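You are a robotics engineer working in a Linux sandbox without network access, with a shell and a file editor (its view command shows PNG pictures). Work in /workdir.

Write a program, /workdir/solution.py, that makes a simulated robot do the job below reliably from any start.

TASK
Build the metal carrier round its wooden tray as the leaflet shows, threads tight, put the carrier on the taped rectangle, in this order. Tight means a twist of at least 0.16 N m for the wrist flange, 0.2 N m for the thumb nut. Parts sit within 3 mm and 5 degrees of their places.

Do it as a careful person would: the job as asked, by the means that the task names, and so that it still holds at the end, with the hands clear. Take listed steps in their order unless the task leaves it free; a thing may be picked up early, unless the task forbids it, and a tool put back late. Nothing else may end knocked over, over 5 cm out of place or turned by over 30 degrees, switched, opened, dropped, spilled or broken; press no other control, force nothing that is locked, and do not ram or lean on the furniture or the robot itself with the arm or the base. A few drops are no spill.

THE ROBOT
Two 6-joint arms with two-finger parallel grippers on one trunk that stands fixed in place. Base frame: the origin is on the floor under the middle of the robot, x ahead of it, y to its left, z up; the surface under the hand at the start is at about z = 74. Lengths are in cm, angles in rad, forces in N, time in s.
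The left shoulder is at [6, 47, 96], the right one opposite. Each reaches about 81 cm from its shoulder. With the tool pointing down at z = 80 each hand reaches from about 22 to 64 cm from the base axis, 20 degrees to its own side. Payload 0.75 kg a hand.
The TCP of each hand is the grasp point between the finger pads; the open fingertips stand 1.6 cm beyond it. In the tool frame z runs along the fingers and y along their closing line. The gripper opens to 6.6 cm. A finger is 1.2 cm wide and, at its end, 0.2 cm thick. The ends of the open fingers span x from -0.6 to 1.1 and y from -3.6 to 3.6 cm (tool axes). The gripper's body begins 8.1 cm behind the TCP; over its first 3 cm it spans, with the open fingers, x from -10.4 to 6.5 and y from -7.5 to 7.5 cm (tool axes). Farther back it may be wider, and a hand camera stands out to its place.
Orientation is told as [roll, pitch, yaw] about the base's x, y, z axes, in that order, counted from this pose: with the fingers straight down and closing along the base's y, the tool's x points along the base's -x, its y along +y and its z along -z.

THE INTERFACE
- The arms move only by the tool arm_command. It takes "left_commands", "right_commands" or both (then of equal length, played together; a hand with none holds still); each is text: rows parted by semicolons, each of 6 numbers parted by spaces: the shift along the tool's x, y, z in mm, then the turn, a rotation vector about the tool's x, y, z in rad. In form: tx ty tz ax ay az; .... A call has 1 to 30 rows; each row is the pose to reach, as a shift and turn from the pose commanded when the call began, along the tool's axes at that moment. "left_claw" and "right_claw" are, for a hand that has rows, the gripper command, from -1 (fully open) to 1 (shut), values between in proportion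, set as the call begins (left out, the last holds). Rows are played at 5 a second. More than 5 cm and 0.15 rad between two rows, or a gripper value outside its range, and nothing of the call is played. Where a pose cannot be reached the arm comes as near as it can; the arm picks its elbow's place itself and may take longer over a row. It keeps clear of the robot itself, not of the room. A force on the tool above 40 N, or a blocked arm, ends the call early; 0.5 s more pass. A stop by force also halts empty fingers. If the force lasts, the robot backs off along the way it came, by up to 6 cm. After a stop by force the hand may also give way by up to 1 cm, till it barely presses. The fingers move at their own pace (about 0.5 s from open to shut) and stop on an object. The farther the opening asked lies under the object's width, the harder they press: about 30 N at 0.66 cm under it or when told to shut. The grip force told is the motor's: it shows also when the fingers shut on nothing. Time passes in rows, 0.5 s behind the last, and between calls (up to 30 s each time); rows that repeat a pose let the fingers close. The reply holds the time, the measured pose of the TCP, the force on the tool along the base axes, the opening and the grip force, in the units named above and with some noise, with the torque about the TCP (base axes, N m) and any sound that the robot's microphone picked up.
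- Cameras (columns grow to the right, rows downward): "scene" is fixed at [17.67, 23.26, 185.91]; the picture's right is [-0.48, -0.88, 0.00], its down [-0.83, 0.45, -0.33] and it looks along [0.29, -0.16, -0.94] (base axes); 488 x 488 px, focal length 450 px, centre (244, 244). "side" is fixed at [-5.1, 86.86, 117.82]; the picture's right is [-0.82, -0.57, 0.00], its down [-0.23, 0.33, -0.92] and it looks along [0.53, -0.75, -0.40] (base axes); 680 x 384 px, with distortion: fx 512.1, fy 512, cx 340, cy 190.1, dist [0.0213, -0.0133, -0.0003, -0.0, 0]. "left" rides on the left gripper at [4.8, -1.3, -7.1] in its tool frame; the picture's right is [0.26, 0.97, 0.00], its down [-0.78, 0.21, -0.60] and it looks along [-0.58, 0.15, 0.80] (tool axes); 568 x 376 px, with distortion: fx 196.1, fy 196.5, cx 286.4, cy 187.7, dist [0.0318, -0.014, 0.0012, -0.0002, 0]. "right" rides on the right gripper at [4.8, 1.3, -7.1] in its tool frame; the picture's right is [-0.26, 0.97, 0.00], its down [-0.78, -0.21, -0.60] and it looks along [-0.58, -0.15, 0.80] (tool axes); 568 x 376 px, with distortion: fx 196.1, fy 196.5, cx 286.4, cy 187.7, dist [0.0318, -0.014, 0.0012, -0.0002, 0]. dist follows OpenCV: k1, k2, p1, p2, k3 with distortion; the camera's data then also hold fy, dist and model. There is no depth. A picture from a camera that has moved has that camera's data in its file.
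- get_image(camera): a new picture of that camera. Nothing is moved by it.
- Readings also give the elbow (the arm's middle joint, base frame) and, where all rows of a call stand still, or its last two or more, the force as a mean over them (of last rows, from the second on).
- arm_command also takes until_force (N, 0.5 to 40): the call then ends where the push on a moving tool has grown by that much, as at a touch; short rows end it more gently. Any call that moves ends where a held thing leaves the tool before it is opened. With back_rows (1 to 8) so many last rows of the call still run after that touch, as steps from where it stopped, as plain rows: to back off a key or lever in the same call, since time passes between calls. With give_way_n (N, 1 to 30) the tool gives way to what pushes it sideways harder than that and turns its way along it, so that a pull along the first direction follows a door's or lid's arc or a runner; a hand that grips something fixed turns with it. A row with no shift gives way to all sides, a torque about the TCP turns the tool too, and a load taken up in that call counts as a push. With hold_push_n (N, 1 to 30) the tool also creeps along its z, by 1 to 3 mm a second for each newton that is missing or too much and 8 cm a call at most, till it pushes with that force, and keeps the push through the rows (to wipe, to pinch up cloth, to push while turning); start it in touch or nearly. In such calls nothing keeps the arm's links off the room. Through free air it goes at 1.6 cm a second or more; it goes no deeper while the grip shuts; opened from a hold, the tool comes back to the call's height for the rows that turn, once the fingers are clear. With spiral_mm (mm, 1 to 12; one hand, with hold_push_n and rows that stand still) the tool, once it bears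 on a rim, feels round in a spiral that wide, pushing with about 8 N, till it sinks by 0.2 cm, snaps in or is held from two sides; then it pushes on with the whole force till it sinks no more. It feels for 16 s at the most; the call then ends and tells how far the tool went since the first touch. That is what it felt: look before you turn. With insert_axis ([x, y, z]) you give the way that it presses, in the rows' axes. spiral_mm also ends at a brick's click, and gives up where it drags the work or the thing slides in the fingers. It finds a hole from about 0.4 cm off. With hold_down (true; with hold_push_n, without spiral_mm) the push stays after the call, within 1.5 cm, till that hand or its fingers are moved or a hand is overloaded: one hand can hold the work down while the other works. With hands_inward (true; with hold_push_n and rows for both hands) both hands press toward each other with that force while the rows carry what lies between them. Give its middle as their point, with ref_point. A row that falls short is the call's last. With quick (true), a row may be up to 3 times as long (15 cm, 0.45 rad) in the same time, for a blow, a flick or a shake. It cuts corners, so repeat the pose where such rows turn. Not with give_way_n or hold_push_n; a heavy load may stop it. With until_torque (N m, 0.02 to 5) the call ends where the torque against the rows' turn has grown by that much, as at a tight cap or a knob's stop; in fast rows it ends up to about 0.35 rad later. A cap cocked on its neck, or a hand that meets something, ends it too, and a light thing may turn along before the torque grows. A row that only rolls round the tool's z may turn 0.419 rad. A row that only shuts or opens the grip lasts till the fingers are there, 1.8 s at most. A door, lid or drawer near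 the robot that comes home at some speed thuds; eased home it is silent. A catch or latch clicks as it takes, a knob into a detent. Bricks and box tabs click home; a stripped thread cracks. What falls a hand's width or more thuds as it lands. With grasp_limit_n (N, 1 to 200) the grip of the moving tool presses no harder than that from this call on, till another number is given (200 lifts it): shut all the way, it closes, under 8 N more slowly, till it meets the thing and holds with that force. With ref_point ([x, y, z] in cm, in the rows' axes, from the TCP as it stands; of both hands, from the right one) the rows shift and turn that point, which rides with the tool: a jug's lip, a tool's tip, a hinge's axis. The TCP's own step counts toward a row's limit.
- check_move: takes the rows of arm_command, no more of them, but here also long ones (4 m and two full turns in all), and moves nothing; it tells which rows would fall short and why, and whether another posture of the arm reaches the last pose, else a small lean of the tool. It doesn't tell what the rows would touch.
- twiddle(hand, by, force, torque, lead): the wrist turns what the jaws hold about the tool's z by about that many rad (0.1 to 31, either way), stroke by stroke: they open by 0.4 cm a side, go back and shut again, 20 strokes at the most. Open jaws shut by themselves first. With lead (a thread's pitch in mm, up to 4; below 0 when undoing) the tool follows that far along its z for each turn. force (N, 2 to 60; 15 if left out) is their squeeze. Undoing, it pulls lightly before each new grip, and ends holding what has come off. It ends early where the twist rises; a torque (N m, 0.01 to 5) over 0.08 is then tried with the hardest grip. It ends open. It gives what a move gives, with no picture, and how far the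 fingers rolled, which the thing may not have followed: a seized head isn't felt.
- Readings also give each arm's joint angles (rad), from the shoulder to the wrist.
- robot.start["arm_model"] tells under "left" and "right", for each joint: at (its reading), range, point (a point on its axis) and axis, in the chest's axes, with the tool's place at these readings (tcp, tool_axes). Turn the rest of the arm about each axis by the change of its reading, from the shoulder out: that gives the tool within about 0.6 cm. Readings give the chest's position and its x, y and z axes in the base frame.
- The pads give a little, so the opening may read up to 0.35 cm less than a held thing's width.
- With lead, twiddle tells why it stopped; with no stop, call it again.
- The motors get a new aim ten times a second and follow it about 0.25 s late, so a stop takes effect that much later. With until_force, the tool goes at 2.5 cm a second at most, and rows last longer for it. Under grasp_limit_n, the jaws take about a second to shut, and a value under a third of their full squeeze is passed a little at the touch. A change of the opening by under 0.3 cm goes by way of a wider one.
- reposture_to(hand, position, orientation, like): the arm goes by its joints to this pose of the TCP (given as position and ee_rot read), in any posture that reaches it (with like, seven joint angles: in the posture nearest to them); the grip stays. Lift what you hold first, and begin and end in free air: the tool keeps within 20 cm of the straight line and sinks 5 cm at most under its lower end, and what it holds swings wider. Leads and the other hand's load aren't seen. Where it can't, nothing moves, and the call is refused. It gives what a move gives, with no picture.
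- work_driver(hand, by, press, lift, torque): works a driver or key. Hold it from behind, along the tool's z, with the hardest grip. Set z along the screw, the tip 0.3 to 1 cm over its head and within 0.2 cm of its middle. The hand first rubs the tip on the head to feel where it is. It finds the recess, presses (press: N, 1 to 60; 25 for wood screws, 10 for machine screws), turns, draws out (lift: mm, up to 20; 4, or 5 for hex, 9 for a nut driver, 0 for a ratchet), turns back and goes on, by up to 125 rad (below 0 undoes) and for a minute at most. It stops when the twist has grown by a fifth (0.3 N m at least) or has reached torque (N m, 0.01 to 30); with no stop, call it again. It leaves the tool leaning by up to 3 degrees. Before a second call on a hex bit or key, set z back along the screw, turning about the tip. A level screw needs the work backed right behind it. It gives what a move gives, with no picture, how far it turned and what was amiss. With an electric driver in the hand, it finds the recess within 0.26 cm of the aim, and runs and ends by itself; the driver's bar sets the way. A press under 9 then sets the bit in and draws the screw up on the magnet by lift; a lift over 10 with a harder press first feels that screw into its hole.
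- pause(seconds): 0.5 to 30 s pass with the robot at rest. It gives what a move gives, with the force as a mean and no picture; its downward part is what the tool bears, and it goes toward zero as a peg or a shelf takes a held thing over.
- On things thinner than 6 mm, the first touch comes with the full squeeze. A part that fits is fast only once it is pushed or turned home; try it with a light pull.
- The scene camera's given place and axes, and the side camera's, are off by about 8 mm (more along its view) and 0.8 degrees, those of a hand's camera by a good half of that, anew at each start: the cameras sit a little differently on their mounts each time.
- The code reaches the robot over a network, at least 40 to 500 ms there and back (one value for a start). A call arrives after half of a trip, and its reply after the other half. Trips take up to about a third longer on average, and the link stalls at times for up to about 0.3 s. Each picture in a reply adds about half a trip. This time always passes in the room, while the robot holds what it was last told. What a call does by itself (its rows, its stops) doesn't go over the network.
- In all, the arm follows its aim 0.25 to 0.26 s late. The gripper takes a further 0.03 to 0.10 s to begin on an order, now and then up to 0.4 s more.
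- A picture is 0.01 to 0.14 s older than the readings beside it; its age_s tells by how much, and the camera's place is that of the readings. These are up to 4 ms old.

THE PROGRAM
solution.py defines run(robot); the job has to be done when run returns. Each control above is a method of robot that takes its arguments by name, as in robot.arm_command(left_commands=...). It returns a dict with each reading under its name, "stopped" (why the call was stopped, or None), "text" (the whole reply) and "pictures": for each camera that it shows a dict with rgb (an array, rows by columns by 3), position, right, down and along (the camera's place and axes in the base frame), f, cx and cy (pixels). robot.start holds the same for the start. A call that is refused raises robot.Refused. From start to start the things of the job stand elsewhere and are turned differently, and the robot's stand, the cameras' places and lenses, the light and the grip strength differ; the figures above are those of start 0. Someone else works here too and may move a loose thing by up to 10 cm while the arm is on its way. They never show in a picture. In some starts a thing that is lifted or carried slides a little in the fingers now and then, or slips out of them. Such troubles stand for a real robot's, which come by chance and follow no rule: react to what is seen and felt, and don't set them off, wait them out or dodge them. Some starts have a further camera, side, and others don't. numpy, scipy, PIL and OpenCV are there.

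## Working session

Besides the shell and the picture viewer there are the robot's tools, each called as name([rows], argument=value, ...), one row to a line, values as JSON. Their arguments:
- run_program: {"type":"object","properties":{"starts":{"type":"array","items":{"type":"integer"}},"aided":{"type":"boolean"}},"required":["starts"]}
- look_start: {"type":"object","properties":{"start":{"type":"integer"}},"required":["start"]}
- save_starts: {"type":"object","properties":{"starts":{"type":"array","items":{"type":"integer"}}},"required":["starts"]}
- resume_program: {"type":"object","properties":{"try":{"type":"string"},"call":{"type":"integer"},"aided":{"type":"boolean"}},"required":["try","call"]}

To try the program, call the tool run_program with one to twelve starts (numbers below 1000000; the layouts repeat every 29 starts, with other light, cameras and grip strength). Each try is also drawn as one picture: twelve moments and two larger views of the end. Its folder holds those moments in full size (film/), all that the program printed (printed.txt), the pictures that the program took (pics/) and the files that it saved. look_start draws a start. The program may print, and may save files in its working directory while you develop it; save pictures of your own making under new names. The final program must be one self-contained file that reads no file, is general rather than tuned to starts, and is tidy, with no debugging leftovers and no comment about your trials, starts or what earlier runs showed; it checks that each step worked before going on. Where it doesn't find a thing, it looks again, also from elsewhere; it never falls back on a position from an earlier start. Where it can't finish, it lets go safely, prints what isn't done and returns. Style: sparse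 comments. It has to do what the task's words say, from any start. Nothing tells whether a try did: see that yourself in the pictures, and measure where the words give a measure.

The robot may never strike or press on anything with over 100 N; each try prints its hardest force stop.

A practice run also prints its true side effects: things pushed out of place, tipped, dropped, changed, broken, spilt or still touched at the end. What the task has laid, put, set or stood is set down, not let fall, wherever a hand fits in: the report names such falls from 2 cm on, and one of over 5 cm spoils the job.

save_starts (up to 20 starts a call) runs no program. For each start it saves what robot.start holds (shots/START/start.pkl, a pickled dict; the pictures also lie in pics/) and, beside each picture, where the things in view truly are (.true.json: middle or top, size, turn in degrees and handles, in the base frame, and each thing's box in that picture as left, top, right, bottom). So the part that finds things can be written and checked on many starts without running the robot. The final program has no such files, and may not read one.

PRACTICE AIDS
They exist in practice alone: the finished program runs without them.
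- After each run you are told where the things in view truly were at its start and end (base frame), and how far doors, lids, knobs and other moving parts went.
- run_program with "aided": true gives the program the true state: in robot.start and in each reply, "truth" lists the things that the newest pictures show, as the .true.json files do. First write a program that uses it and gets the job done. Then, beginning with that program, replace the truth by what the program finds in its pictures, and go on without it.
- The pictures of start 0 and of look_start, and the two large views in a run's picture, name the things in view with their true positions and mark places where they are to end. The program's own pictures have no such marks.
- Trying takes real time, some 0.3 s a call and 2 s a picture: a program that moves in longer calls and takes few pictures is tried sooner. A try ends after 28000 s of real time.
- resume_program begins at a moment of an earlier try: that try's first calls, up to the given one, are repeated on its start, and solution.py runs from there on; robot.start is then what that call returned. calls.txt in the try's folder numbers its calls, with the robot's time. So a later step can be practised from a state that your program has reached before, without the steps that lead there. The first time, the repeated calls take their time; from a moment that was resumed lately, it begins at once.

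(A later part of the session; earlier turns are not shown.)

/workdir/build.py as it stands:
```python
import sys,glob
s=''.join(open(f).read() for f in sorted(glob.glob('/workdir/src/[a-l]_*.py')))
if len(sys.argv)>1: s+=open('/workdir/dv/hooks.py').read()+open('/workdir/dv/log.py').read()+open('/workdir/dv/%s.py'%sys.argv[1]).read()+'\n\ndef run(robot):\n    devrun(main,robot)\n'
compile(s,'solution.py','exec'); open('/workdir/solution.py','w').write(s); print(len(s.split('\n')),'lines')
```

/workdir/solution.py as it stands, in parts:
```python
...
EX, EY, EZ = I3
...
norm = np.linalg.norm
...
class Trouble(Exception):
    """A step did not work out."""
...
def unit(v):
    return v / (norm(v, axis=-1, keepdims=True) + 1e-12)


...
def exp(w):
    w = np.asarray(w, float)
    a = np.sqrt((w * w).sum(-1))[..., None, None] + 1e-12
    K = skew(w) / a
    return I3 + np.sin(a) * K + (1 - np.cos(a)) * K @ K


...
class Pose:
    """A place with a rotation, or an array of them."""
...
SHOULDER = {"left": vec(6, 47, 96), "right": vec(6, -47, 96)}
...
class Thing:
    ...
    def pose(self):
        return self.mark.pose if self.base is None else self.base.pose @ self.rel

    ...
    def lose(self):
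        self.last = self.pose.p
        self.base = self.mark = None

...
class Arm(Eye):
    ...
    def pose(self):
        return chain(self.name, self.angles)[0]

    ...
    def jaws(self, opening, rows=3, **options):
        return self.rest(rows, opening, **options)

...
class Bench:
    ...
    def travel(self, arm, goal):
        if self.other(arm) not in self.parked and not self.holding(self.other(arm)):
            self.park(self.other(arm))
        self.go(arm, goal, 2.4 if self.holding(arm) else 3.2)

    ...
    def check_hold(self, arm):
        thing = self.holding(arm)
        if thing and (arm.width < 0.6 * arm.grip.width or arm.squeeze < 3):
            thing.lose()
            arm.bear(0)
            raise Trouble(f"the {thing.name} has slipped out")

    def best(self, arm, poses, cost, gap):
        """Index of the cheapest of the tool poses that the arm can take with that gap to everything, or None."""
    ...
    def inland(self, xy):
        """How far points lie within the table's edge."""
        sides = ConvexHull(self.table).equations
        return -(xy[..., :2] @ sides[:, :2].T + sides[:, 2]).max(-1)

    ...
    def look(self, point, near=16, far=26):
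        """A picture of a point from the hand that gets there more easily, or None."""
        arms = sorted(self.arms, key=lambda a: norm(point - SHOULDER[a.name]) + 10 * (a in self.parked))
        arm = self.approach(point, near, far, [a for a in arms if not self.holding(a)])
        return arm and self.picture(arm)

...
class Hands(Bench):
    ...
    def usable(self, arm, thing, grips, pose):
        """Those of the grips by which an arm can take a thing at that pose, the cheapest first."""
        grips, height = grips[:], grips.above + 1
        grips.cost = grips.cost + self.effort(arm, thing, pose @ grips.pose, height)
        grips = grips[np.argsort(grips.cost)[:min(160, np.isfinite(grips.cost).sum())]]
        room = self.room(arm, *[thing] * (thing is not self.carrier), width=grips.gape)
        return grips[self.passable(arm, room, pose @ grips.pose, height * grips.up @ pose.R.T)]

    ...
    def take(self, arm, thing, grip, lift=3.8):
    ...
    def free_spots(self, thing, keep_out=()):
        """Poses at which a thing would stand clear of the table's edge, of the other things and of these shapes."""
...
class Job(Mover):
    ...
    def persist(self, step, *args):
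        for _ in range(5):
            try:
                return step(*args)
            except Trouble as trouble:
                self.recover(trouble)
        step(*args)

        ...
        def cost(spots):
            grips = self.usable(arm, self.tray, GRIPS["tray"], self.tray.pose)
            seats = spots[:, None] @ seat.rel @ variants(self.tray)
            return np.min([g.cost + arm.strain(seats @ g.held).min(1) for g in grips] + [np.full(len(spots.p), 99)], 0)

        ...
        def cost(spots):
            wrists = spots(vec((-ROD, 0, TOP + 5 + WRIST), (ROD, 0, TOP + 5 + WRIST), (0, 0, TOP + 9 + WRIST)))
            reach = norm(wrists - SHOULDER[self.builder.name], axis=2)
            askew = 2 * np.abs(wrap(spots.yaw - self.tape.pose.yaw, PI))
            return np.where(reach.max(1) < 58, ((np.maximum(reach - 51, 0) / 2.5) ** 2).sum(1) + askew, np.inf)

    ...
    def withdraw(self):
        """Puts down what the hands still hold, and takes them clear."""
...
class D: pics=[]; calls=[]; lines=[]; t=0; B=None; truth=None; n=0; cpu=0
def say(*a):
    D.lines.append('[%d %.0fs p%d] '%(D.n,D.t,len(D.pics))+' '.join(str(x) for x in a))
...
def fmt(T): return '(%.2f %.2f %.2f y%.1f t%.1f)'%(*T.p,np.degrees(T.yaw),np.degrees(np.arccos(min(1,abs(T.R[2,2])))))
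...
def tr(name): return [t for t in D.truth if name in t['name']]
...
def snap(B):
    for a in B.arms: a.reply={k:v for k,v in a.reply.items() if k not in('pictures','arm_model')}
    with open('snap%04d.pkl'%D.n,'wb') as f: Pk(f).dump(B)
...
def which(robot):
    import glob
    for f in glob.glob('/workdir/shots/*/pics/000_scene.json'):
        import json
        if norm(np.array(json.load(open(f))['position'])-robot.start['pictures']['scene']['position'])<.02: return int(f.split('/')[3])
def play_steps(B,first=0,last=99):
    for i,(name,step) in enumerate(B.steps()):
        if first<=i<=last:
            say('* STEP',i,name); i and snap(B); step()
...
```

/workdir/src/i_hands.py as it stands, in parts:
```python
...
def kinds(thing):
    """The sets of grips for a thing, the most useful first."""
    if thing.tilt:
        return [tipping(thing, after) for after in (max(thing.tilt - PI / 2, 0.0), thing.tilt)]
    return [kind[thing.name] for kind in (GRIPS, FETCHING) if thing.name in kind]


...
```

```bash
cd /workdir && cat > dv/e9.py <<'EOF'
def rec(B,trouble,f=Job.recover):
    D.cpu+=1
    if D.cpu>10 or D.t>1500: say('* TROUBLE',trouble); raise RuntimeError('stop')
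    f(B,trouble)
Job.recover=rec
def main(robot):
    B=Job(robot); D.B=B; s=which(robot) or 0; rs=np.random.default_rng(s)
    try:
        play_steps(B,0,0); snap(B)
        L=[B.nuts[s%2],B.flange,B.couplers[s%2]]; L=L[s%3:]+L[:s%3]
        for t in L:
            if D.t>950: break
            done=[]
            def step():
                if done: return
                opts=[(g.cost[0],a,g[0]) for a in B.arms for k in kinds(t) for g in [B.usable(a,t,k,t.pose)] if len(g.cost)]
                if not opts: return
                _,arm,g=min(opts,key=lambda o:o[0]); B.take(arm,t,g)
                sp=B.free_spots(t); sp=sp[(B.inland(sp.p)>12)&(norm((sp.p-SHOULDER[arm.name])[:,:2],axis=1)<54)]
                sp=sp[np.argsort(norm(sp.p-t.pose.p,axis=1))[:150]]
                n=600; d=rs.normal(size=(n,3))*(1,1,0); R=exp(unit(d)*rs.uniform(.5,1.1,(n,1)))
                P=Pose(sp.p[rs.integers(len(sp.p),size=n)]+rs.uniform(6,16,(n,1))*EZ,R)@t.rel.inv
                k=B.best(arm,P,rs.uniform(0,3,n),2.5)
                B.travel(arm,P[k]); say('* DROP',t.name,fmt(t.pose)); arm.jaws(g.gape+1,5); done.append(1); B.check_hold(arm)
                t.lose(); raise Trouble('dropped')
            B.persist(step); B.look(t.pose.p); say('* RESULT',t.name,fmt(t.pose),t.tilt,[(x['centre'],x.get('tilt')) for x in tr(t.name)])
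        B.withdraw(); say('* END',B.undone)
    finally: snap(B)
EOF
python build.py e9 && wc -l solution.py
```

```text
2921 lines
2920 solution.py
```

run_program(starts=[0,1,2,3,4,5,6,7,8,9,10,11], aided=true)

```text
start 0: the program ran to its end; ended at 470 s after 221 calls; force stops 0; side effects: none; picture: runs/016_start0/film.png
truly, at the start (base frame, cm): carrier middle [54.1, -7.6, 82.9], turned -179.0 degrees; short wooden tray middle [44.3, 31.0, 75.1], turned -81.0 degrees; inert cartridge middle [37.3, 48.4, 75.4], turned 9.0 degrees; inert cartridge middle [40.7, 48.8, 75.4], turned 9.0 degrees; inert cartridge middle [44.1, 49.2, 75.4], turned 9.0 degrees; inert cartridge middle [47.5, 49.6, 75.4], turned 9.0 degrees; inert cartridge middle [50.8, 50.0, 75.4], turned 9.0 degrees; pierced side plate middle [60.0, 34.4, 82.5], turned -1.0 degrees; pierced side plate middle [65.0, 34.4, 82.5], turned -1.0 degrees; air cylinder head middle [62.8, -31.5, 76.3], turned 17.0 degrees; thumb nut middle [46.8, 6.9, 74.7], turned -142.0 degrees; thumb nut middle [54.6, 9.2, 74.7], turned -163.0 degrees; wrist flange middle [63.7, 46.6, 75.8], turned 170.0 degrees; blue air coupler middle [75.8, 36.5, 75.4], turned 75.0 degrees; blue air coupler middle [54.9, 16.5, 75.4], turned -84.0 degrees; taped rectangle top [47.5, -28.5, 74.0], turned -90.0 degrees
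truly, at the end (base frame, cm): carrier middle [54.1, -7.6, 82.9], turned -179.0 degrees; short wooden tray middle [44.0, 30.9, 75.1], turned -80.0 degrees; inert cartridge middle [37.1, 48.4, 75.4], turned 10.0 degrees; inert cartridge middle [40.5, 48.8, 75.4], turned 10.0 degrees; inert cartridge middle [43.9, 49.2, 75.4], turned 10.0 degrees; inert cartridge middle [47.2, 49.5, 75.4], turned 10.0 degrees; inert cartridge middle [50.6, 49.9, 75.4], turned 10.0 degrees; pierced side plate middle [60.0, 34.4, 82.5], turned -1.0 degrees; pierced side plate middle [65.0, 34.4, 82.5], turned -1.0 degrees; air cylinder head middle [62.8, -31.5, 76.3], turned 17.0 degrees; thumb nut middle [46.8, 6.9, 74.7], turned -142.0 degrees; thumb nut middle [53.9, 55.6, 74.7], turned 86.0 degrees; wrist flange middle [54.1, 37.0, 75.7], turned 88.0 degrees; blue air coupler middle [75.8, 36.5, 75.4], turned 75.0 degrees; blue air coupler middle [56.2, 50.3, 75.4], turned -130.0 degrees; taped rectangle top [47.5, -28.5, 74.0], turned -90.0 degrees
[221 470s p86] real 576 cpu 83

start 1: the program ran to its end; ended at 218 s after 98 calls; force stops 0; side effects: fr flange is still touched; fr flange does not stay where it was left; picture: runs/016_start1/film.png
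truly, at the start (base frame, cm): carrier middle [53.2, 1.7, 82.9], turned 6.0 degrees; short wooden tray middle [40.0, 26.4, 75.1], turned 119.0 degrees; inert cartridge middle [32.6, 46.5, 75.4], turned 6.0 degrees; inert cartridge middle [36.0, 46.7, 75.4], turned 6.0 degrees; inert cartridge middle [39.4, 46.9, 75.4], turned 6.0 degrees; inert cartridge middle [42.8, 47.1, 75.4], turned 6.0 degrees; inert cartridge middle [46.2, 47.2, 75.4], turned 6.0 degrees; pierced side plate middle [66.1, 43.6, 82.5], turned -32.0 degrees; pierced side plate middle [70.4, 40.9, 82.5], turned -32.0 degrees; air cylinder head middle [57.1, -28.8, 76.3], turned 133.0 degrees; thumb nut middle [31.6, -5.7, 74.7], turned 73.0 degrees; thumb nut middle [33.7, -26.1, 74.7], turned -73.0 degrees; wrist flange middle [61.7, 23.8, 75.8], turned -106.0 degrees; blue air coupler middle [66.0, 18.2, 75.4], turned -175.0 degrees; blue air coupler middle [55.1, 31.7, 75.4], turned -58.0 degrees; taped rectangle top [42.5, -28.5, 74.0], turned -90.0 degrees
truly, at the end (base frame, cm): carrier middle [53.2, 1.7, 82.9], turned 6.0 degrees; short wooden tray middle [39.9, 26.2, 75.1], turned 120.0 degrees; inert cartridge middle [32.6, 46.5, 75.4], turned 6.0 degrees; inert cartridge middle [36.0, 46.7, 75.4], turned 6.0 degrees; inert cartridge middle [39.4, 46.9, 75.4], turned 6.0 degrees; inert cartridge middle [42.8, 47.1, 75.4], turned 6.0 degrees; inert cartridge middle [46.2, 47.2, 75.4], turned 6.0 degrees; pierced side plate middle [66.1, 43.6, 82.5], turned -32.0 degrees; pierced side plate middle [70.4, 40.9, 82.5], turned -32.0 degrees; air cylinder head middle [57.1, -28.8, 76.3], turned 133.0 degrees; thumb nut middle [31.6, -5.7, 74.7], turned 73.0 degrees; thumb nut middle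 [33.7, -26.1, 74.7], turned -73.0 degrees; wrist flange middle [51.1, 36.8, 78.2], turned 137.0 degrees; blue air coupler middle [66.0, 18.2, 75.4], turned -175.0 degrees; blue air coupler middle [55.1, 31.7, 75.4], turned -58.0 degrees; taped rectangle top [42.5, -28.5, 74.0], turned -90.0 degrees
s,name); setattr(cls,name,lambda self,*a,**k:h(f,self,*a,**k))
                                                             ~^^^^^^^^^^^^^^^
  File "solution.py", line 2812, in _
    t=B.holding(arm); r=f(B,arm,target,*a,**k); say('* set_down',t.name,fmt(target),'->',fmt(t.pose)); return r
                        ~^^^^^^^^^^^^^^^^^^^^^
  File "solution.py", line 1883, in set_down
    self.measure([self.picture(arm)], thing)
    ~~~~~~~~~~~~^^^^^^^^^^^^^^^^^^^^^^^^^^^^
  File "solution.py", line 1469, in measure
    raise Unseen(some[-1])
<run_path>.Unseen: the flange is not where it should be

[98 217s p38] real 277 cpu 23

start 2: the program ran to its end; ended at 251 s after 120 calls; force stops 0; side effects: fr flange is still touched; picture: runs/016_start2/film.png
truly, at the start (base frame, cm): carrier middle [48.6, 1.0, 82.9], turned -97.0 degrees; short wooden tray middle [39.7, 27.0, 75.1], turned -80.0 degrees; inert cartridge middle [34.1, 47.7, 75.4], turned 3.0 degrees; inert cartridge middle [37.5, 47.7, 75.4], turned 3.0 degrees; inert cartridge middle [40.9, 47.8, 75.4], turned 3.0 degrees; inert cartridge middle [44.3, 47.8, 75.4], turned 3.0 degrees; inert cartridge middle [47.7, 47.8, 75.4], turned 3.0 degrees; pierced side plate middle [55.0, 41.6, 82.5], turned 5.0 degrees; pierced side plate middle [60.0, 42.0, 82.5], turned 5.0 degrees; air cylinder head middle [61.5, -37.1, 76.3], turned 64.0 degrees; thumb nut middle [31.2, 6.7, 74.7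], turned 127.0 degrees; thumb nut middle [48.9, -22.5, 74.7], turned -116.0 degrees; wrist flange middle [65.4, 15.6, 75.8], turned -71.0 degrees; blue air coupler middle [55.1, 29.7, 75.4], turned 150.0 degrees; blue air coupler middle [63.7, -1.8, 75.4], turned -78.0 degrees; taped rectangle top [42.5, -28.5, 74.0], turned -90.0 degrees
truly, at the end (base frame, cm): carrier middle [48.6, 1.0, 82.9], turned -97.0 degrees; short wooden tray middle [39.7, 27.0, 75.1], turned -80.0 degrees; inert cartridge middle [34.1, 47.7, 75.4], turned 3.0 degrees; inert cartridge middle [37.5, 47.7, 75.4], turned 3.0 degrees; inert cartridge middle [40.9, 47.8, 75.4], turned 3.0 degrees; inert cartridge middle [44.3, 47.8, 75.4], turned 3.0 degrees; inert cartridge middle [47.7, 47.8, 75.4], turned 3.0 degrees; pierced side plate middle [55.1, 41.4, 82.5], turned 4.0 degrees; pierced side plate middle [60.1, 41.8, 82.5], turned 4.0 degrees; air cylinder head middle [61.5, -37.1, 76.3], turned 64.0 degrees; thumb nut middle [56.6, 57.2, 74.7], turned -39.0 degrees; thumb nut middle [48.9, -22.5, 74.7], turned -116.0 degrees; wrist flange middle [65.5, 15.5, 79.7], turned -71.0 degrees; blue air coupler middle [55.1, 29.7, 75.4], turned 150.0 degrees; blue air coupler middle [63.7, -1.8, 75.4], turned -78.0 degrees; taped rectangle top [42.5, -28.5, 74.0], turned -90.0 degrees
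sist(step); B.look(t.pose.p); say('* RESULT',t.name,fmt(t.pose),t.tilt,[(x['centre'],x.get('tilt')) for x in tr(t.name)])
    ~~~~~~~~~^^^^^^
  File "solution.py", line 2615, in persist
    return step(*args)
  File "solution.py", line 2910, in step
    P=Pose(sp.p[rs.integers(len(sp.p),size=n)]+rs.uniform(6,16,(n,1))*EZ,R)@t.rel.inv
                ~~~~~~~~~~~^^^^^^^^^^^^^^^^^^
  File "numpy/random/_generator.pyx", line 677, in numpy.random._generator.Generator.integers
  File "numpy/random/_bounded_integers.pyx", line 1334, in numpy.random._bounded_integers._rand_int64
ValueError: high <= 0

[120 251s p45] real 328 cpu 22

start 3: the program ran to its end; ended at 260 s after 107 calls; force stops 0; side effects: none; picture: runs/016_start3/film.png
truly, at the start (base frame, cm): carrier middle [41.9, -7.1, 82.9], turned 176.0 degrees; short wooden tray middle [39.5, 21.4, 75.1], turned -86.0 degrees; inert cartridge middle [29.9, 40.7, 75.4], turned 6.0 degrees; inert cartridge middle [33.3, 40.9, 75.4], turned 6.0 degrees; inert cartridge middle [36.7, 41.0, 75.4], turned 6.0 degrees; inert cartridge middle [40.1, 41.2, 75.4], turned 6.0 degrees; inert cartridge middle [43.5, 41.4, 75.4], turned 6.0 degrees; pierced side plate middle [53.2, 32.8, 82.5], turned 7.0 degrees; pierced side plate middle [58.2, 33.4, 82.5], turned 7.0 degrees; air cylinder head middle [47.5, -31.7, 76.3], turned 18.0 degrees; thumb nut middle [38.9, 8.7, 74.7], turned -54.0 degrees; thumb nut middle [61.2, -5.9, 74.7], turned -82.0 degrees; wrist flange middle [74.7, 33.0, 75.8], turned -74.0 degrees; blue air coupler middle [64.4, 18.8, 75.4], turned -118.0 degrees; blue air coupler middle [62.9, -30.8, 75.4], turned -31.0 degrees; taped rectangle top [42.5, -38.5, 74.0],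 turned -90.0 degrees
truly, at the end (base frame, cm): carrier middle [41.9, -7.1, 82.9], turned 176.0 degrees; short wooden tray middle [39.5, 21.4, 75.1], turned -86.0 degrees; inert cartridge middle [29.9, 40.7, 75.4], turned 6.0 degrees; inert cartridge middle [33.3, 40.9, 75.4], turned 6.0 degrees; inert cartridge middle [36.7, 41.0, 75.4], turned 6.0 degrees; inert cartridge middle [40.1, 41.2, 75.4], turned 6.0 degrees; inert cartridge middle [43.5, 41.4, 75.4], turned 6.0 degrees; pierced side plate middle [53.2, 32.8, 82.5], turned 7.0 degrees; pierced side plate middle [58.2, 33.4, 82.5], turned 7.0 degrees; air cylinder head middle [47.5, -31.7, 76.3], turned 18.0 degrees; thumb nut middle [38.9, 8.7, 74.7], turned -54.0 degrees; thumb nut middle [61.2, -5.9, 74.7], turned -82.0 degrees; wrist flange middle [51.6, 1.7, 76.1], turned 150.0 degrees; blue air coupler middle [64.4, 18.8, 75.4], turned -118.0 degrees; blue air coupler middle [62.9, -30.8, 75.4], turned -31.0 degrees; taped rectangle top [42.5, -38.5, 74.0], turned -90.0 degrees
   ~^^^^^^^^^^^^^^^
  File "solution.py", line 2837, in _
    say('* TROUBLE',trouble,'<'.join(x.name for x in tb[::-1] if x.name not in('_','<lambda>'))[:90]); snap(B); return f(B,trouble)
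                                                                                                                       ~^^^^^^^^^^^
  File "solution.py", line 2607, in recover
    self.set_upright(thing, self.builder)
    ~~~~~~~~~~~~~~~~^^^^^^^^^^^^^^^^^^^^^
  File "solution.py", line 1989, in set_upright
    raise Trouble(f"the {thing.name} has fallen over")
<run_path>.Trouble: the flange has fallen over

[107 260s p45] real 347 cpu 49

start 4: the program ran to its end; ended at 143 s after 62 calls; force stops 0; side effects: none; picture: runs/016_start4/film.png
truly, at the start (base frame, cm): carrier middle [46.8, 5.0, 82.9], turned -90.0 degrees; short wooden tray middle [42.4, 30.8, 75.1], turned -81.0 degrees; inert cartridge middle [35.0, 49.1, 75.4], turned 10.0 degrees; inert cartridge middle [38.3, 49.6, 75.4], turned 10.0 degrees; inert cartridge middle [41.7, 50.0, 75.4], turned 10.0 degrees; inert cartridge middle [45.1, 50.5, 75.4], turned 10.0 degrees; inert cartridge middle [48.4, 51.0, 75.4], turned 10.0 degrees; pierced side plate middle [59.7, 43.3, 82.5], turned 12.0 degrees; pierced side plate middle [64.6, 44.4, 82.5], turned 12.0 degrees; air cylinder head middle [31.3, -5.1, 76.3], turned 89.0 degrees; thumb nut middle [60.6, 14.0, 74.7], turned -1.0 degrees; thumb nut middle [46.6, -21.5, 74.7], turned -11.0 degrees; wrist flange middle [65.9, 19.9, 75.8], turned 46.0 degrees; blue air coupler middle [60.3, 28.1, 75.4], turned 130.0 degrees; blue air coupler middle [62.1, -15.5, 75.4], turned -102.0 degrees; taped rectangle top [42.5, -28.5, 74.0], turned -90.0 degrees
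truly, at the end (base frame, cm): carrier middle [46.8, 5.0, 82.9], turned -90.0 degrees; short wooden tray middle [42.4, 30.8, 75.1], turned -81.0 degrees; inert cartridge middle [35.0, 49.1, 75.4], turned 10.0 degrees; inert cartridge middle [38.3, 49.6, 75.4], turned 10.0 degrees; inert cartridge middle [41.7, 50.0, 75.4], turned 10.0 degrees; inert cartridge middle [45.1, 50.5, 75.4], turned 10.0 degrees; inert cartridge middle [48.4, 51.0, 75.4], turned 10.0 degrees; pierced side plate middle [59.8, 43.3, 82.5], turned 12.0 degrees; pierced side plate middle [64.7, 44.4, 82.5], turned 12.0 degrees; air cylinder head middle [31.3, -5.1, 76.3], turned 89.0 degrees; thumb nut middle [60.6, 14.0, 74.7], turned -1.0 degrees; thumb nut middle [46.6, -21.5, 74.7], turned -11.0 degrees; wrist flange middle [52.7, 48.8, 75.6], turned 1.0 degrees; blue air coupler middle [60.3, 28.1, 75.4], turned 130.0 degrees; blue air coupler middle [62.1, -15.5, 75.4], turned -102.0 degrees; taped rectangle top [42.5, -28.5, 74.0], turned -90.0 degrees
   ~^^^^^^^^^^^^^^^
  File "solution.py", line 2837, in _
    say('* TROUBLE',trouble,'<'.join(x.name for x in tb[::-1] if x.name not in('_','<lambda>'))[:90]); snap(B); return f(B,trouble)
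                                                                                                                       ~^^^^^^^^^^^
  File "solution.py", line 2607, in recover
    self.set_upright(thing, self.builder)
    ~~~~~~~~~~~~~~~~^^^^^^^^^^^^^^^^^^^^^
  File "solution.py", line 1989, in set_upright
    raise Trouble(f"the {thing.name} has fallen over")
<run_path>.Trouble: the flange has fallen over

[62 143s p22] real 191 cpu 19

start 5: the program ran to its end; ended at 495 s after 233 calls; force stops 0; side effects: none; picture: runs/016_start5/film.png
truly, at the start (base frame, cm): carrier middle [54.9, -4.8, 82.9], turned -173.0 degrees; short wooden tray middle [44.7, 30.4, 75.1], turned -95.0 degrees; inert cartridge middle [38.8, 50.7, 75.4], turned -9.0 degrees; inert cartridge middle [42.1, 50.0, 75.4], turned -9.0 degrees; inert cartridge middle [45.5, 49.2, 75.4], turned -9.0 degrees; inert cartridge middle [48.8, 48.5, 75.4], turned -9.0 degrees; inert cartridge middle [52.1, 47.8, 75.4], turned -9.0 degrees; pierced side plate middle [59.2, 44.5, 82.5], turned 4.0 degrees; pierced side plate middle [64.2, 44.8, 82.5], turned 4.0 degrees; air cylinder head middle [64.1, -32.4, 76.3], turned 32.0 degrees; thumb nut middle [36.6, 1.2, 74.7], turned 133.0 degrees; thumb nut middle [45.5, -25.2, 74.7], turned -144.0 degrees; wrist flange middle [44.9, 14.0, 75.8], turned 95.0 degrees; blue air coupler middle [64.7, 30.3, 75.4], turned 160.0 degrees; blue air coupler middle [65.4, 16.1, 75.4], turned -90.0 degrees; taped rectangle top [47.5, -28.5, 74.0], turned -90.0 degrees
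truly, at the end (base frame, cm): 
[233 495s p83] real 583 cpu 56

start 6: the program ran to its end; ended at 450 s after 194 calls; force stops 0; side effects: none; picture: runs/016_start6/film.png
truly, at the start (base frame, cm): carrier middle [42.9, -10.8, 82.9], turned 93.0 degrees; short wooden tray middle [34.5, 14.0, 75.1], turned -90.0 degrees; inert cartridge middle [30.7, 32.7, 75.4], turned -1.0 degrees; inert cartridge middle [34.1, 32.5, 75.4], turned -1.0 degrees; inert cartridge middle [37.5, 32.3, 75.4], turned -1.0 degrees; inert cartridge middle [40.9, 32.1, 75.4], turned -1.0 degrees; inert cartridge middle [44.3, 31.9, 75.4], turned -1.0 degrees; pierced side plate middle [57.3, 27.1, 82.5], turned 14.0 degrees; pierced side plate middle [62.2, 28.3, 82.5], turned 14.0 degrees; air cylinder head middle [53.8, -43.6, 76.3], turned 117.0 degrees; thumb nut middle [25.3, 3.2, 74.7], turned 166.0 degrees; thumb nut middle [33.8, -32.5, 74.7], turned 84.0 degrees; wrist flange middle [52.5, 10.4, 75.8], turned -4.0 degrees; blue air coupler middle [59.3, -12.4, 75.4], turned 153.0 degrees; blue air coupler middle [29.2, -6.7, 75.4], turned 3.0 degrees; taped rectangle top [37.5, -43.5, 74.0], turned -90.0 degrees
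truly, at the end (base frame, cm): carrier middle [42.9, -10.8, 82.9], turned 93.0 degrees; short wooden tray middle [34.5, 14.0, 75.1], turned -90.0 degrees; inert cartridge middle [30.7, 32.7, 75.4], turned -1.0 degrees; inert cartridge middle [34.1, 32.5, 75.4], turned -1.0 degrees; inert cartridge middle [37.5, 32.3, 75.4], turned -1.0 degrees; inert cartridge middle [40.9, 32.1, 75.4], turned -1.0 degrees; inert cartridge middle [44.3, 31.9, 75.4], turned -1.0 degrees; pierced side plate middle [57.3, 27.1, 82.5], turned 14.0 degrees; pierced side plate middle [62.2, 28.3, 82.5], turned 14.0 degrees; air cylinder head middle [53.8, -43.6, 76.3], turned 117.0 degrees; thumb nut middle [25.3, 3.2, 74.7], turned 166.0 degrees; thumb nut middle [31.7, -38.4, 74.7], turned -157.0 degrees; wrist flange middle [52.5, 21.2, 75.6], turned -42.0 degrees; blue air coupler middle [59.3, -12.4, 75.4], turned 153.0 degrees; blue air coupler middle [25.3, -2.7, 75.4], turned 83.0 degrees; taped rectangle top [37.5, -43.5, 74.0], turned -90.0 degrees
[194 450s p75] real 553 cpu 69

start 7: the program ran to its end; ended at 527 s after 232 calls; force stops 0; side effects: none; picture: runs/016_start7/film.png
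truly, at the start (base frame, cm): carrier middle [47.6, -7.2, 82.9], turned -8.0 degrees; short wooden tray middle [38.9, 18.9, 75.1], turned -81.0 degrees; inert cartridge middle [32.4, 40.0, 75.4], turned -2.0 degrees; inert cartridge middle [35.8, 39.7, 75.4], turned -2.0 degrees; inert cartridge middle [39.1, 39.4, 75.4], turned -2.0 degrees; inert cartridge middle [42.5, 39.1, 75.4], turned -2.0 degrees; inert cartridge middle [45.9, 38.8, 75.4], turned -2.0 degrees; pierced side plate middle [54.2, 30.9, 82.5], turned -1.0 degrees; pierced side plate middle [59.2, 30.7, 82.5], turned -1.0 degrees; air cylinder head middle [71.7, -37.2, 76.3], turned 19.0 degrees; thumb nut middle [27.8, -5.6, 74.7], turned 83.0 degrees; thumb nut middle [46.3, -37.7, 74.7], turned -99.0 degrees; wrist flange middle [53.1, 13.2, 75.8], turned -158.0 degrees; blue air coupler middle [59.8, 16.5, 75.4], turned -7.0 degrees; blue air coupler middle [64.5, 8.4, 75.4], turned -31.0 degrees; taped rectangle top [42.5, -38.5, 74.0], turned -90.0 degrees
truly, at the end (base frame, cm): carrier middle [47.6, -7.2, 82.9], turned -8.0 degrees; short wooden tray middle [38.9, 18.9, 75.1], turned -81.0 degrees; inert cartridge middle [32.4, 40.0, 75.4], turned -2.0 degrees; inert cartridge middle [35.8, 39.7, 75.4], turned -2.0 degrees; inert cartridge middle [39.1, 39.4, 75.4], turned -2.0 degrees; inert cartridge middle [42.5, 39.1, 75.4], turned -2.0 degrees; inert cartridge middle [45.9, 38.8, 75.4], turned -2.0 degrees; pierced side plate middle [54.2, 30.9, 82.5], turned -1.0 degrees; pierced side plate middle [59.2, 30.7, 82.5], turned -1.0 degrees; air cylinder head middle [71.7, -37.2, 76.3], turned 19.0 degrees; thumb nut middle [27.8, -5.6, 74.7], turned 83.0 degrees; thumb nut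 middle [46.3, -37.7, 74.7], turned -99.0 degrees; wrist flange middle [51.6, 48.8, 75.6], turned 67.0 degrees; blue air coupler middle [59.8, 16.5, 75.4], turned -7.0 degrees; blue air coupler middle [64.5, 8.4, 75.4], turned -31.0 degrees; taped rectangle top [42.5, -38.5, 74.0], turned -90.0 degrees
                                              ~^^^^^^^^^^^^^^^
  File "solution.py", line 2837, in _
    say('* TROUBLE',trouble,'<'.join(x.name for x in tb[::-1] if x.name not in('_','<lambda>'))[:90]); snap(B); return f(B,trouble)
                                                                                                                       ~^^^^^^^^^^^
  File "solution.py", line 2605, in recover
    self.find(thing)
    ~~~~~~~~~^^^^^^^
  File "solution.py", line 1706, in find
    raise Lost(f"the {thing.name} is nowhere to be seen")
<run_path>.Lost: the flange is nowhere to be seen

[232 526s p101] real 611 cpu 98

start 8: the program ran to its end; ended at 399 s after 198 calls; force stops 0; side effects: none; picture: runs/016_start8/film.png
truly, at the start (base frame, cm): carrier middle [36.9, -11.9, 82.9], turned 91.0 degrees; short wooden tray middle [38.2, 15.4, 75.1], turned -85.0 degrees; inert cartridge middle [27.9, 45.8, 75.4], turned -8.0 degrees; inert cartridge middle [31.2, 45.1, 75.4], turned -8.0 degrees; inert cartridge middle [34.5, 44.5, 75.4], turned -8.0 degrees; inert cartridge middle [37.9, 43.9, 75.4], turned -8.0 degrees; inert cartridge middle [41.2, 43.2, 75.4], turned -8.0 degrees; pierced side plate middle [59.2, 35.8, 82.5], turned -17.0 degrees; pierced side plate middle [63.9, 34.3, 82.5], turned -17.0 degrees; air cylinder head middle [59.0, -42.9, 76.3], turned 61.0 degrees; thumb nut middle [52.3, 2.1, 74.7], turned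 152.0 degrees; thumb nut middle [43.8, -29.5, 74.7], turned -25.0 degrees; wrist flange middle [54.2, 18.5, 75.8], turned -100.0 degrees; blue air coupler middle [57.9, -16.8, 75.4], turned -4.0 degrees; blue air coupler middle [62.7, 15.3, 75.4], turned -35.0 degrees; taped rectangle top [37.5, -33.5, 74.0], turned -90.0 degrees
truly, at the end (base frame, cm): carrier middle [36.9, -11.9, 82.9], turned 91.0 degrees; short wooden tray middle [38.0, 15.4, 75.1], turned -86.0 degrees; inert cartridge middle [27.9, 45.8, 75.4], turned -8.0 degrees; inert cartridge middle [31.2, 45.1, 75.4], turned -8.0 degrees; inert cartridge middle [34.5, 44.5, 75.4], turned -8.0 degrees; inert cartridge middle [37.9, 43.9, 75.4], turned -8.0 degrees; inert cartridge middle [41.2, 43.2, 75.4], turned -8.0 degrees; pierced side plate middle [59.2, 35.8, 82.5], turned -17.0 degrees; pierced side plate middle [63.9, 34.3, 82.5], turned -17.0 degrees; air cylinder head middle [59.0, -42.9, 76.3], turned 61.0 degrees; thumb nut middle [52.3, 2.1, 74.7], turned 152.0 degrees; thumb nut middle [37.0, -52.5, 74.7], turned 32.0 degrees; wrist flange middle [47.6, 32.7, 75.8], turned -158.0 degrees; blue air coupler middle [57.9, -16.8, 75.4], turned -4.0 degrees; blue air coupler middle [43.5, 26.8, 75.4], turned -143.0 degrees; taped rectangle top [37.5, -33.5, 74.0], turned -90.0 degrees
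[198 398s p66] real 458 cpu 35

start 9: the program ran to its end; ended at 504 s after 218 calls; force stops 0; side effects: none; picture: runs/016_start9/film.png
truly, at the start (base frame, cm): carrier middle [52.9, -9.6, 82.9], turned -89.0 degrees; short wooden tray middle [48.6, 17.4, 75.1], turned -93.0 degrees; inert cartridge middle [36.9, 38.1, 75.4], turned -8.0 degrees; inert cartridge middle [40.2, 37.4, 75.4], turned -8.0 degrees; inert cartridge middle [43.6, 36.8, 75.4], turned -8.0 degrees; inert cartridge middle [46.9, 36.2, 75.4], turned -8.0 degrees; inert cartridge middle [50.2, 35.5, 75.4], turned -8.0 degrees; pierced side plate middle [59.9, 35.3, 82.5], turned 14.0 degrees; pierced side plate middle [64.7, 36.5, 82.5], turned 14.0 degrees; air cylinder head middle [65.3, -46.3, 76.3], turned -2.0 degrees; thumb nut middle [33.7, -5.2, 74.7], turned 40.0 degrees; thumb nut middle [45.9, -27.9, 74.7], turned 33.0 degrees; wrist flange middle [69.4, 23.9, 75.8], turned -14.0 degrees; blue air coupler middle [69.8, 14.2, 75.4], turned 87.0 degrees; blue air coupler middle [66.8, -15.6, 75.4], turned 88.0 degrees; taped rectangle top [47.5, -38.5, 74.0], turned -90.0 degrees
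truly, at the end (base frame, cm): carrier middle [52.9, -9.6, 82.9], turned -89.0 degrees; short wooden tray middle [48.6, 17.4, 75.1], turned -93.0 degrees; inert cartridge middle [36.9, 38.1, 75.4], turned -8.0 degrees; inert cartridge middle [40.2, 37.4, 75.4], turned -8.0 degrees; inert cartridge middle [43.6, 36.8, 75.4], turned -8.0 degrees; inert cartridge middle [46.9, 36.2, 75.4], turned -8.0 degrees; inert cartridge middle [50.2, 35.5, 75.4], turned -8.0 degrees; pierced side plate middle [59.9, 35.3, 82.5], turned 14.0 degrees; pierced side plate middle [64.7, 36.5, 82.5], turned 14.0 degrees; air cylinder head middle [65.3, -46.3, 76.3], turned -2.0 degrees; thumb nut middle [34.7, 6.3, 74.7], turned 35.0 degrees; thumb nut middle [45.9, -27.9, 74.7], turned 33.0 degrees; wrist flange middle [69.4, 23.9, 75.8], turned -14.0 degrees; blue air coupler middle [69.8, 14.2, 75.4], turned 87.0 degrees; blue air coupler middle [34.7, 10.9, 75.4], turned 142.0 degrees; taped rectangle top [47.5, -38.5, 74.0], turned -90.0 degrees
[218 504s p73] real 558 cpu 43

start 10: the program ran to its end; ended at 537 s after 255 calls; force stops 0; side effects: none; picture: runs/016_start10/film.png
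truly, at the start (base frame, cm): carrier middle [49.8, -10.8, 82.9], turned 77.0 degrees; short wooden tray middle [37.9, 18.4, 75.1], turned -85.0 degrees; inert cartridge middle [29.6, 40.0, 75.4], turned 1.0 degrees; inert cartridge middle [33.0, 39.9, 75.4], turned 1.0 degrees; inert cartridge middle [36.4, 39.8, 75.4], turned 1.0 degrees; inert cartridge middle [39.8, 39.7, 75.4], turned 1.0 degrees; inert cartridge middle [43.2, 39.6, 75.4], turned 1.0 degrees; pierced side plate middle [53.8, 31.0, 82.5], turned -10.0 degrees; pierced side plate middle [58.7, 30.1, 82.5], turned -10.0 degrees; air cylinder head middle [62.6, -38.4, 76.3], turned 159.0 degrees; thumb nut middle [29.1, -3.9, 74.7], turned 86.0 degrees; thumb nut middle [28.7, -13.3, 74.7], turned 124.0 degrees; wrist flange middle [73.6, 33.5, 75.8], turned 38.0 degrees; blue air coupler middle [30.6, 5.2, 75.4], turned -117.0 degrees; blue air coupler middle [55.7, 10.1, 75.4], turned 30.0 degrees; taped rectangle top [42.5, -38.5, 74.0], turned -90.0 degrees
truly, at the end (base frame, cm): carrier middle [49.8, -10.8, 82.9], turned 77.0 degrees; short wooden tray middle [37.9, 18.4, 75.1], turned -85.0 degrees; inert cartridge middle [29.6, 40.0, 75.4], turned 1.0 degrees; inert cartridge middle [33.0, 39.9, 75.4], turned 1.0 degrees; inert cartridge middle [36.4, 39.8, 75.4], turned 1.0 degrees; inert cartridge middle [39.8, 39.7, 75.4], turned 1.0 degrees; inert cartridge middle [43.2, 39.6, 75.4], turned 1.0 degrees; pierced side plate middle [53.8, 31.0, 82.5], turned -10.0 degrees; pierced side plate middle [58.7, 30.1, 82.5], turned -10.0 degrees; air cylinder head middle [62.6, -38.4, 76.3], turned 159.0 degrees; thumb nut middle [29.1, -3.9, 74.7], turned 86.0 degrees; thumb nut middle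 [28.7, -13.3, 74.7], turned 124.0 degrees; wrist flange middle [52.2, 47.2, 75.6], turned 129.0 degrees; blue air coupler middle [30.6, 5.2, 75.4], turned -117.0 degrees; blue air coupler middle [55.7, 10.1, 75.4], turned 30.0 degrees; taped rectangle top [42.5, -38.5, 74.0], turned -90.0 degrees
                                              ~^^^^^^^^^^^^^^^
  File "solution.py", line 2837, in _
    say('* TROUBLE',trouble,'<'.join(x.name for x in tb[::-1] if x.name not in('_','<lambda>'))[:90]); snap(B); return f(B,trouble)
                                                                                                                       ~^^^^^^^^^^^
  File "solution.py", line 2605, in recover
    self.find(thing)
    ~~~~~~~~~^^^^^^^
  File "solution.py", line 1706, in find
    raise Lost(f"the {thing.name} is nowhere to be seen")
<run_path>.Lost: the flange is nowhere to be seen

[255 537s p108] real 646 cpu 106

start 11: the program ran to its end; ended at 394 s after 200 calls; force stops 0; side effects: fr air1 on the floor; picture: runs/016_start11/film.png
truly, at the start (base frame, cm): carrier middle [41.0, -8.5, 82.9], turned -90.0 degrees; short wooden tray middle [36.1, 14.1, 75.1], turned -89.0 degrees; inert cartridge middle [26.4, 32.9, 75.4], turned 9.0 degrees; inert cartridge middle [29.8, 33.3, 75.4], turned 9.0 degrees; inert cartridge middle [33.2, 33.7, 75.4], turned 9.0 degrees; inert cartridge middle [36.6, 34.1, 75.4], turned 9.0 degrees; inert cartridge middle [39.9, 34.5, 75.4], turned 9.0 degrees; pierced side plate middle [51.4, 17.4, 82.5], turned -6.0 degrees; pierced side plate middle [56.4, 16.8, 82.5], turned -6.0 degrees; air cylinder head middle [40.6, -36.8, 76.3], turned 39.0 degrees; thumb nut middle [25.7, -15.4, 74.7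], turned -13.0 degrees; thumb nut middle [57.8, -6.5, 74.7], turned -141.0 degrees; wrist flange middle [58.8, 3.8, 75.8], turned 138.0 degrees; blue air coupler middle [64.0, -13.2, 75.4], turned -74.0 degrees; blue air coupler middle [68.4, 22.0, 75.4], turned -84.0 degrees; taped rectangle top [37.5, -43.5, 74.0], turned -90.0 degrees
truly, at the end (base frame, cm): carrier middle [41.0, -8.5, 82.9], turned -90.0 degrees; short wooden tray middle [36.1, 14.1, 75.1], turned -89.0 degrees; inert cartridge middle [26.4, 32.9, 75.4], turned 9.0 degrees; inert cartridge middle [29.8, 33.3, 75.4], turned 9.0 degrees; inert cartridge middle [33.2, 33.7, 75.4], turned 9.0 degrees; inert cartridge middle [36.6, 34.1, 75.4], turned 9.0 degrees; inert cartridge middle [39.9, 34.5, 75.4], turned 9.0 degrees; pierced side plate middle [51.4, 17.4, 82.5], turned -6.0 degrees; pierced side plate middle [56.4, 16.8, 82.5], turned -6.0 degrees; air cylinder head middle [40.6, -36.8, 76.3], turned 39.0 degrees; thumb nut middle [25.7, -15.4, 74.7], turned -13.0 degrees; thumb nut middle [44.9, -70.2, 74.7], turned 94.0 degrees; wrist flange middle [58.8, 3.8, 75.8], turned 138.0 degrees; blue air coupler middle [64.0, -13.2, 75.4], turned -74.0 degrees; blue air coupler middle [20.5, 147.1, 0.7], turned -11.0 degrees; taped rectangle top [37.5, -43.5, 74.0], turned -90.0 degrees
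[200 394s p84] real 492 cpu 68
```

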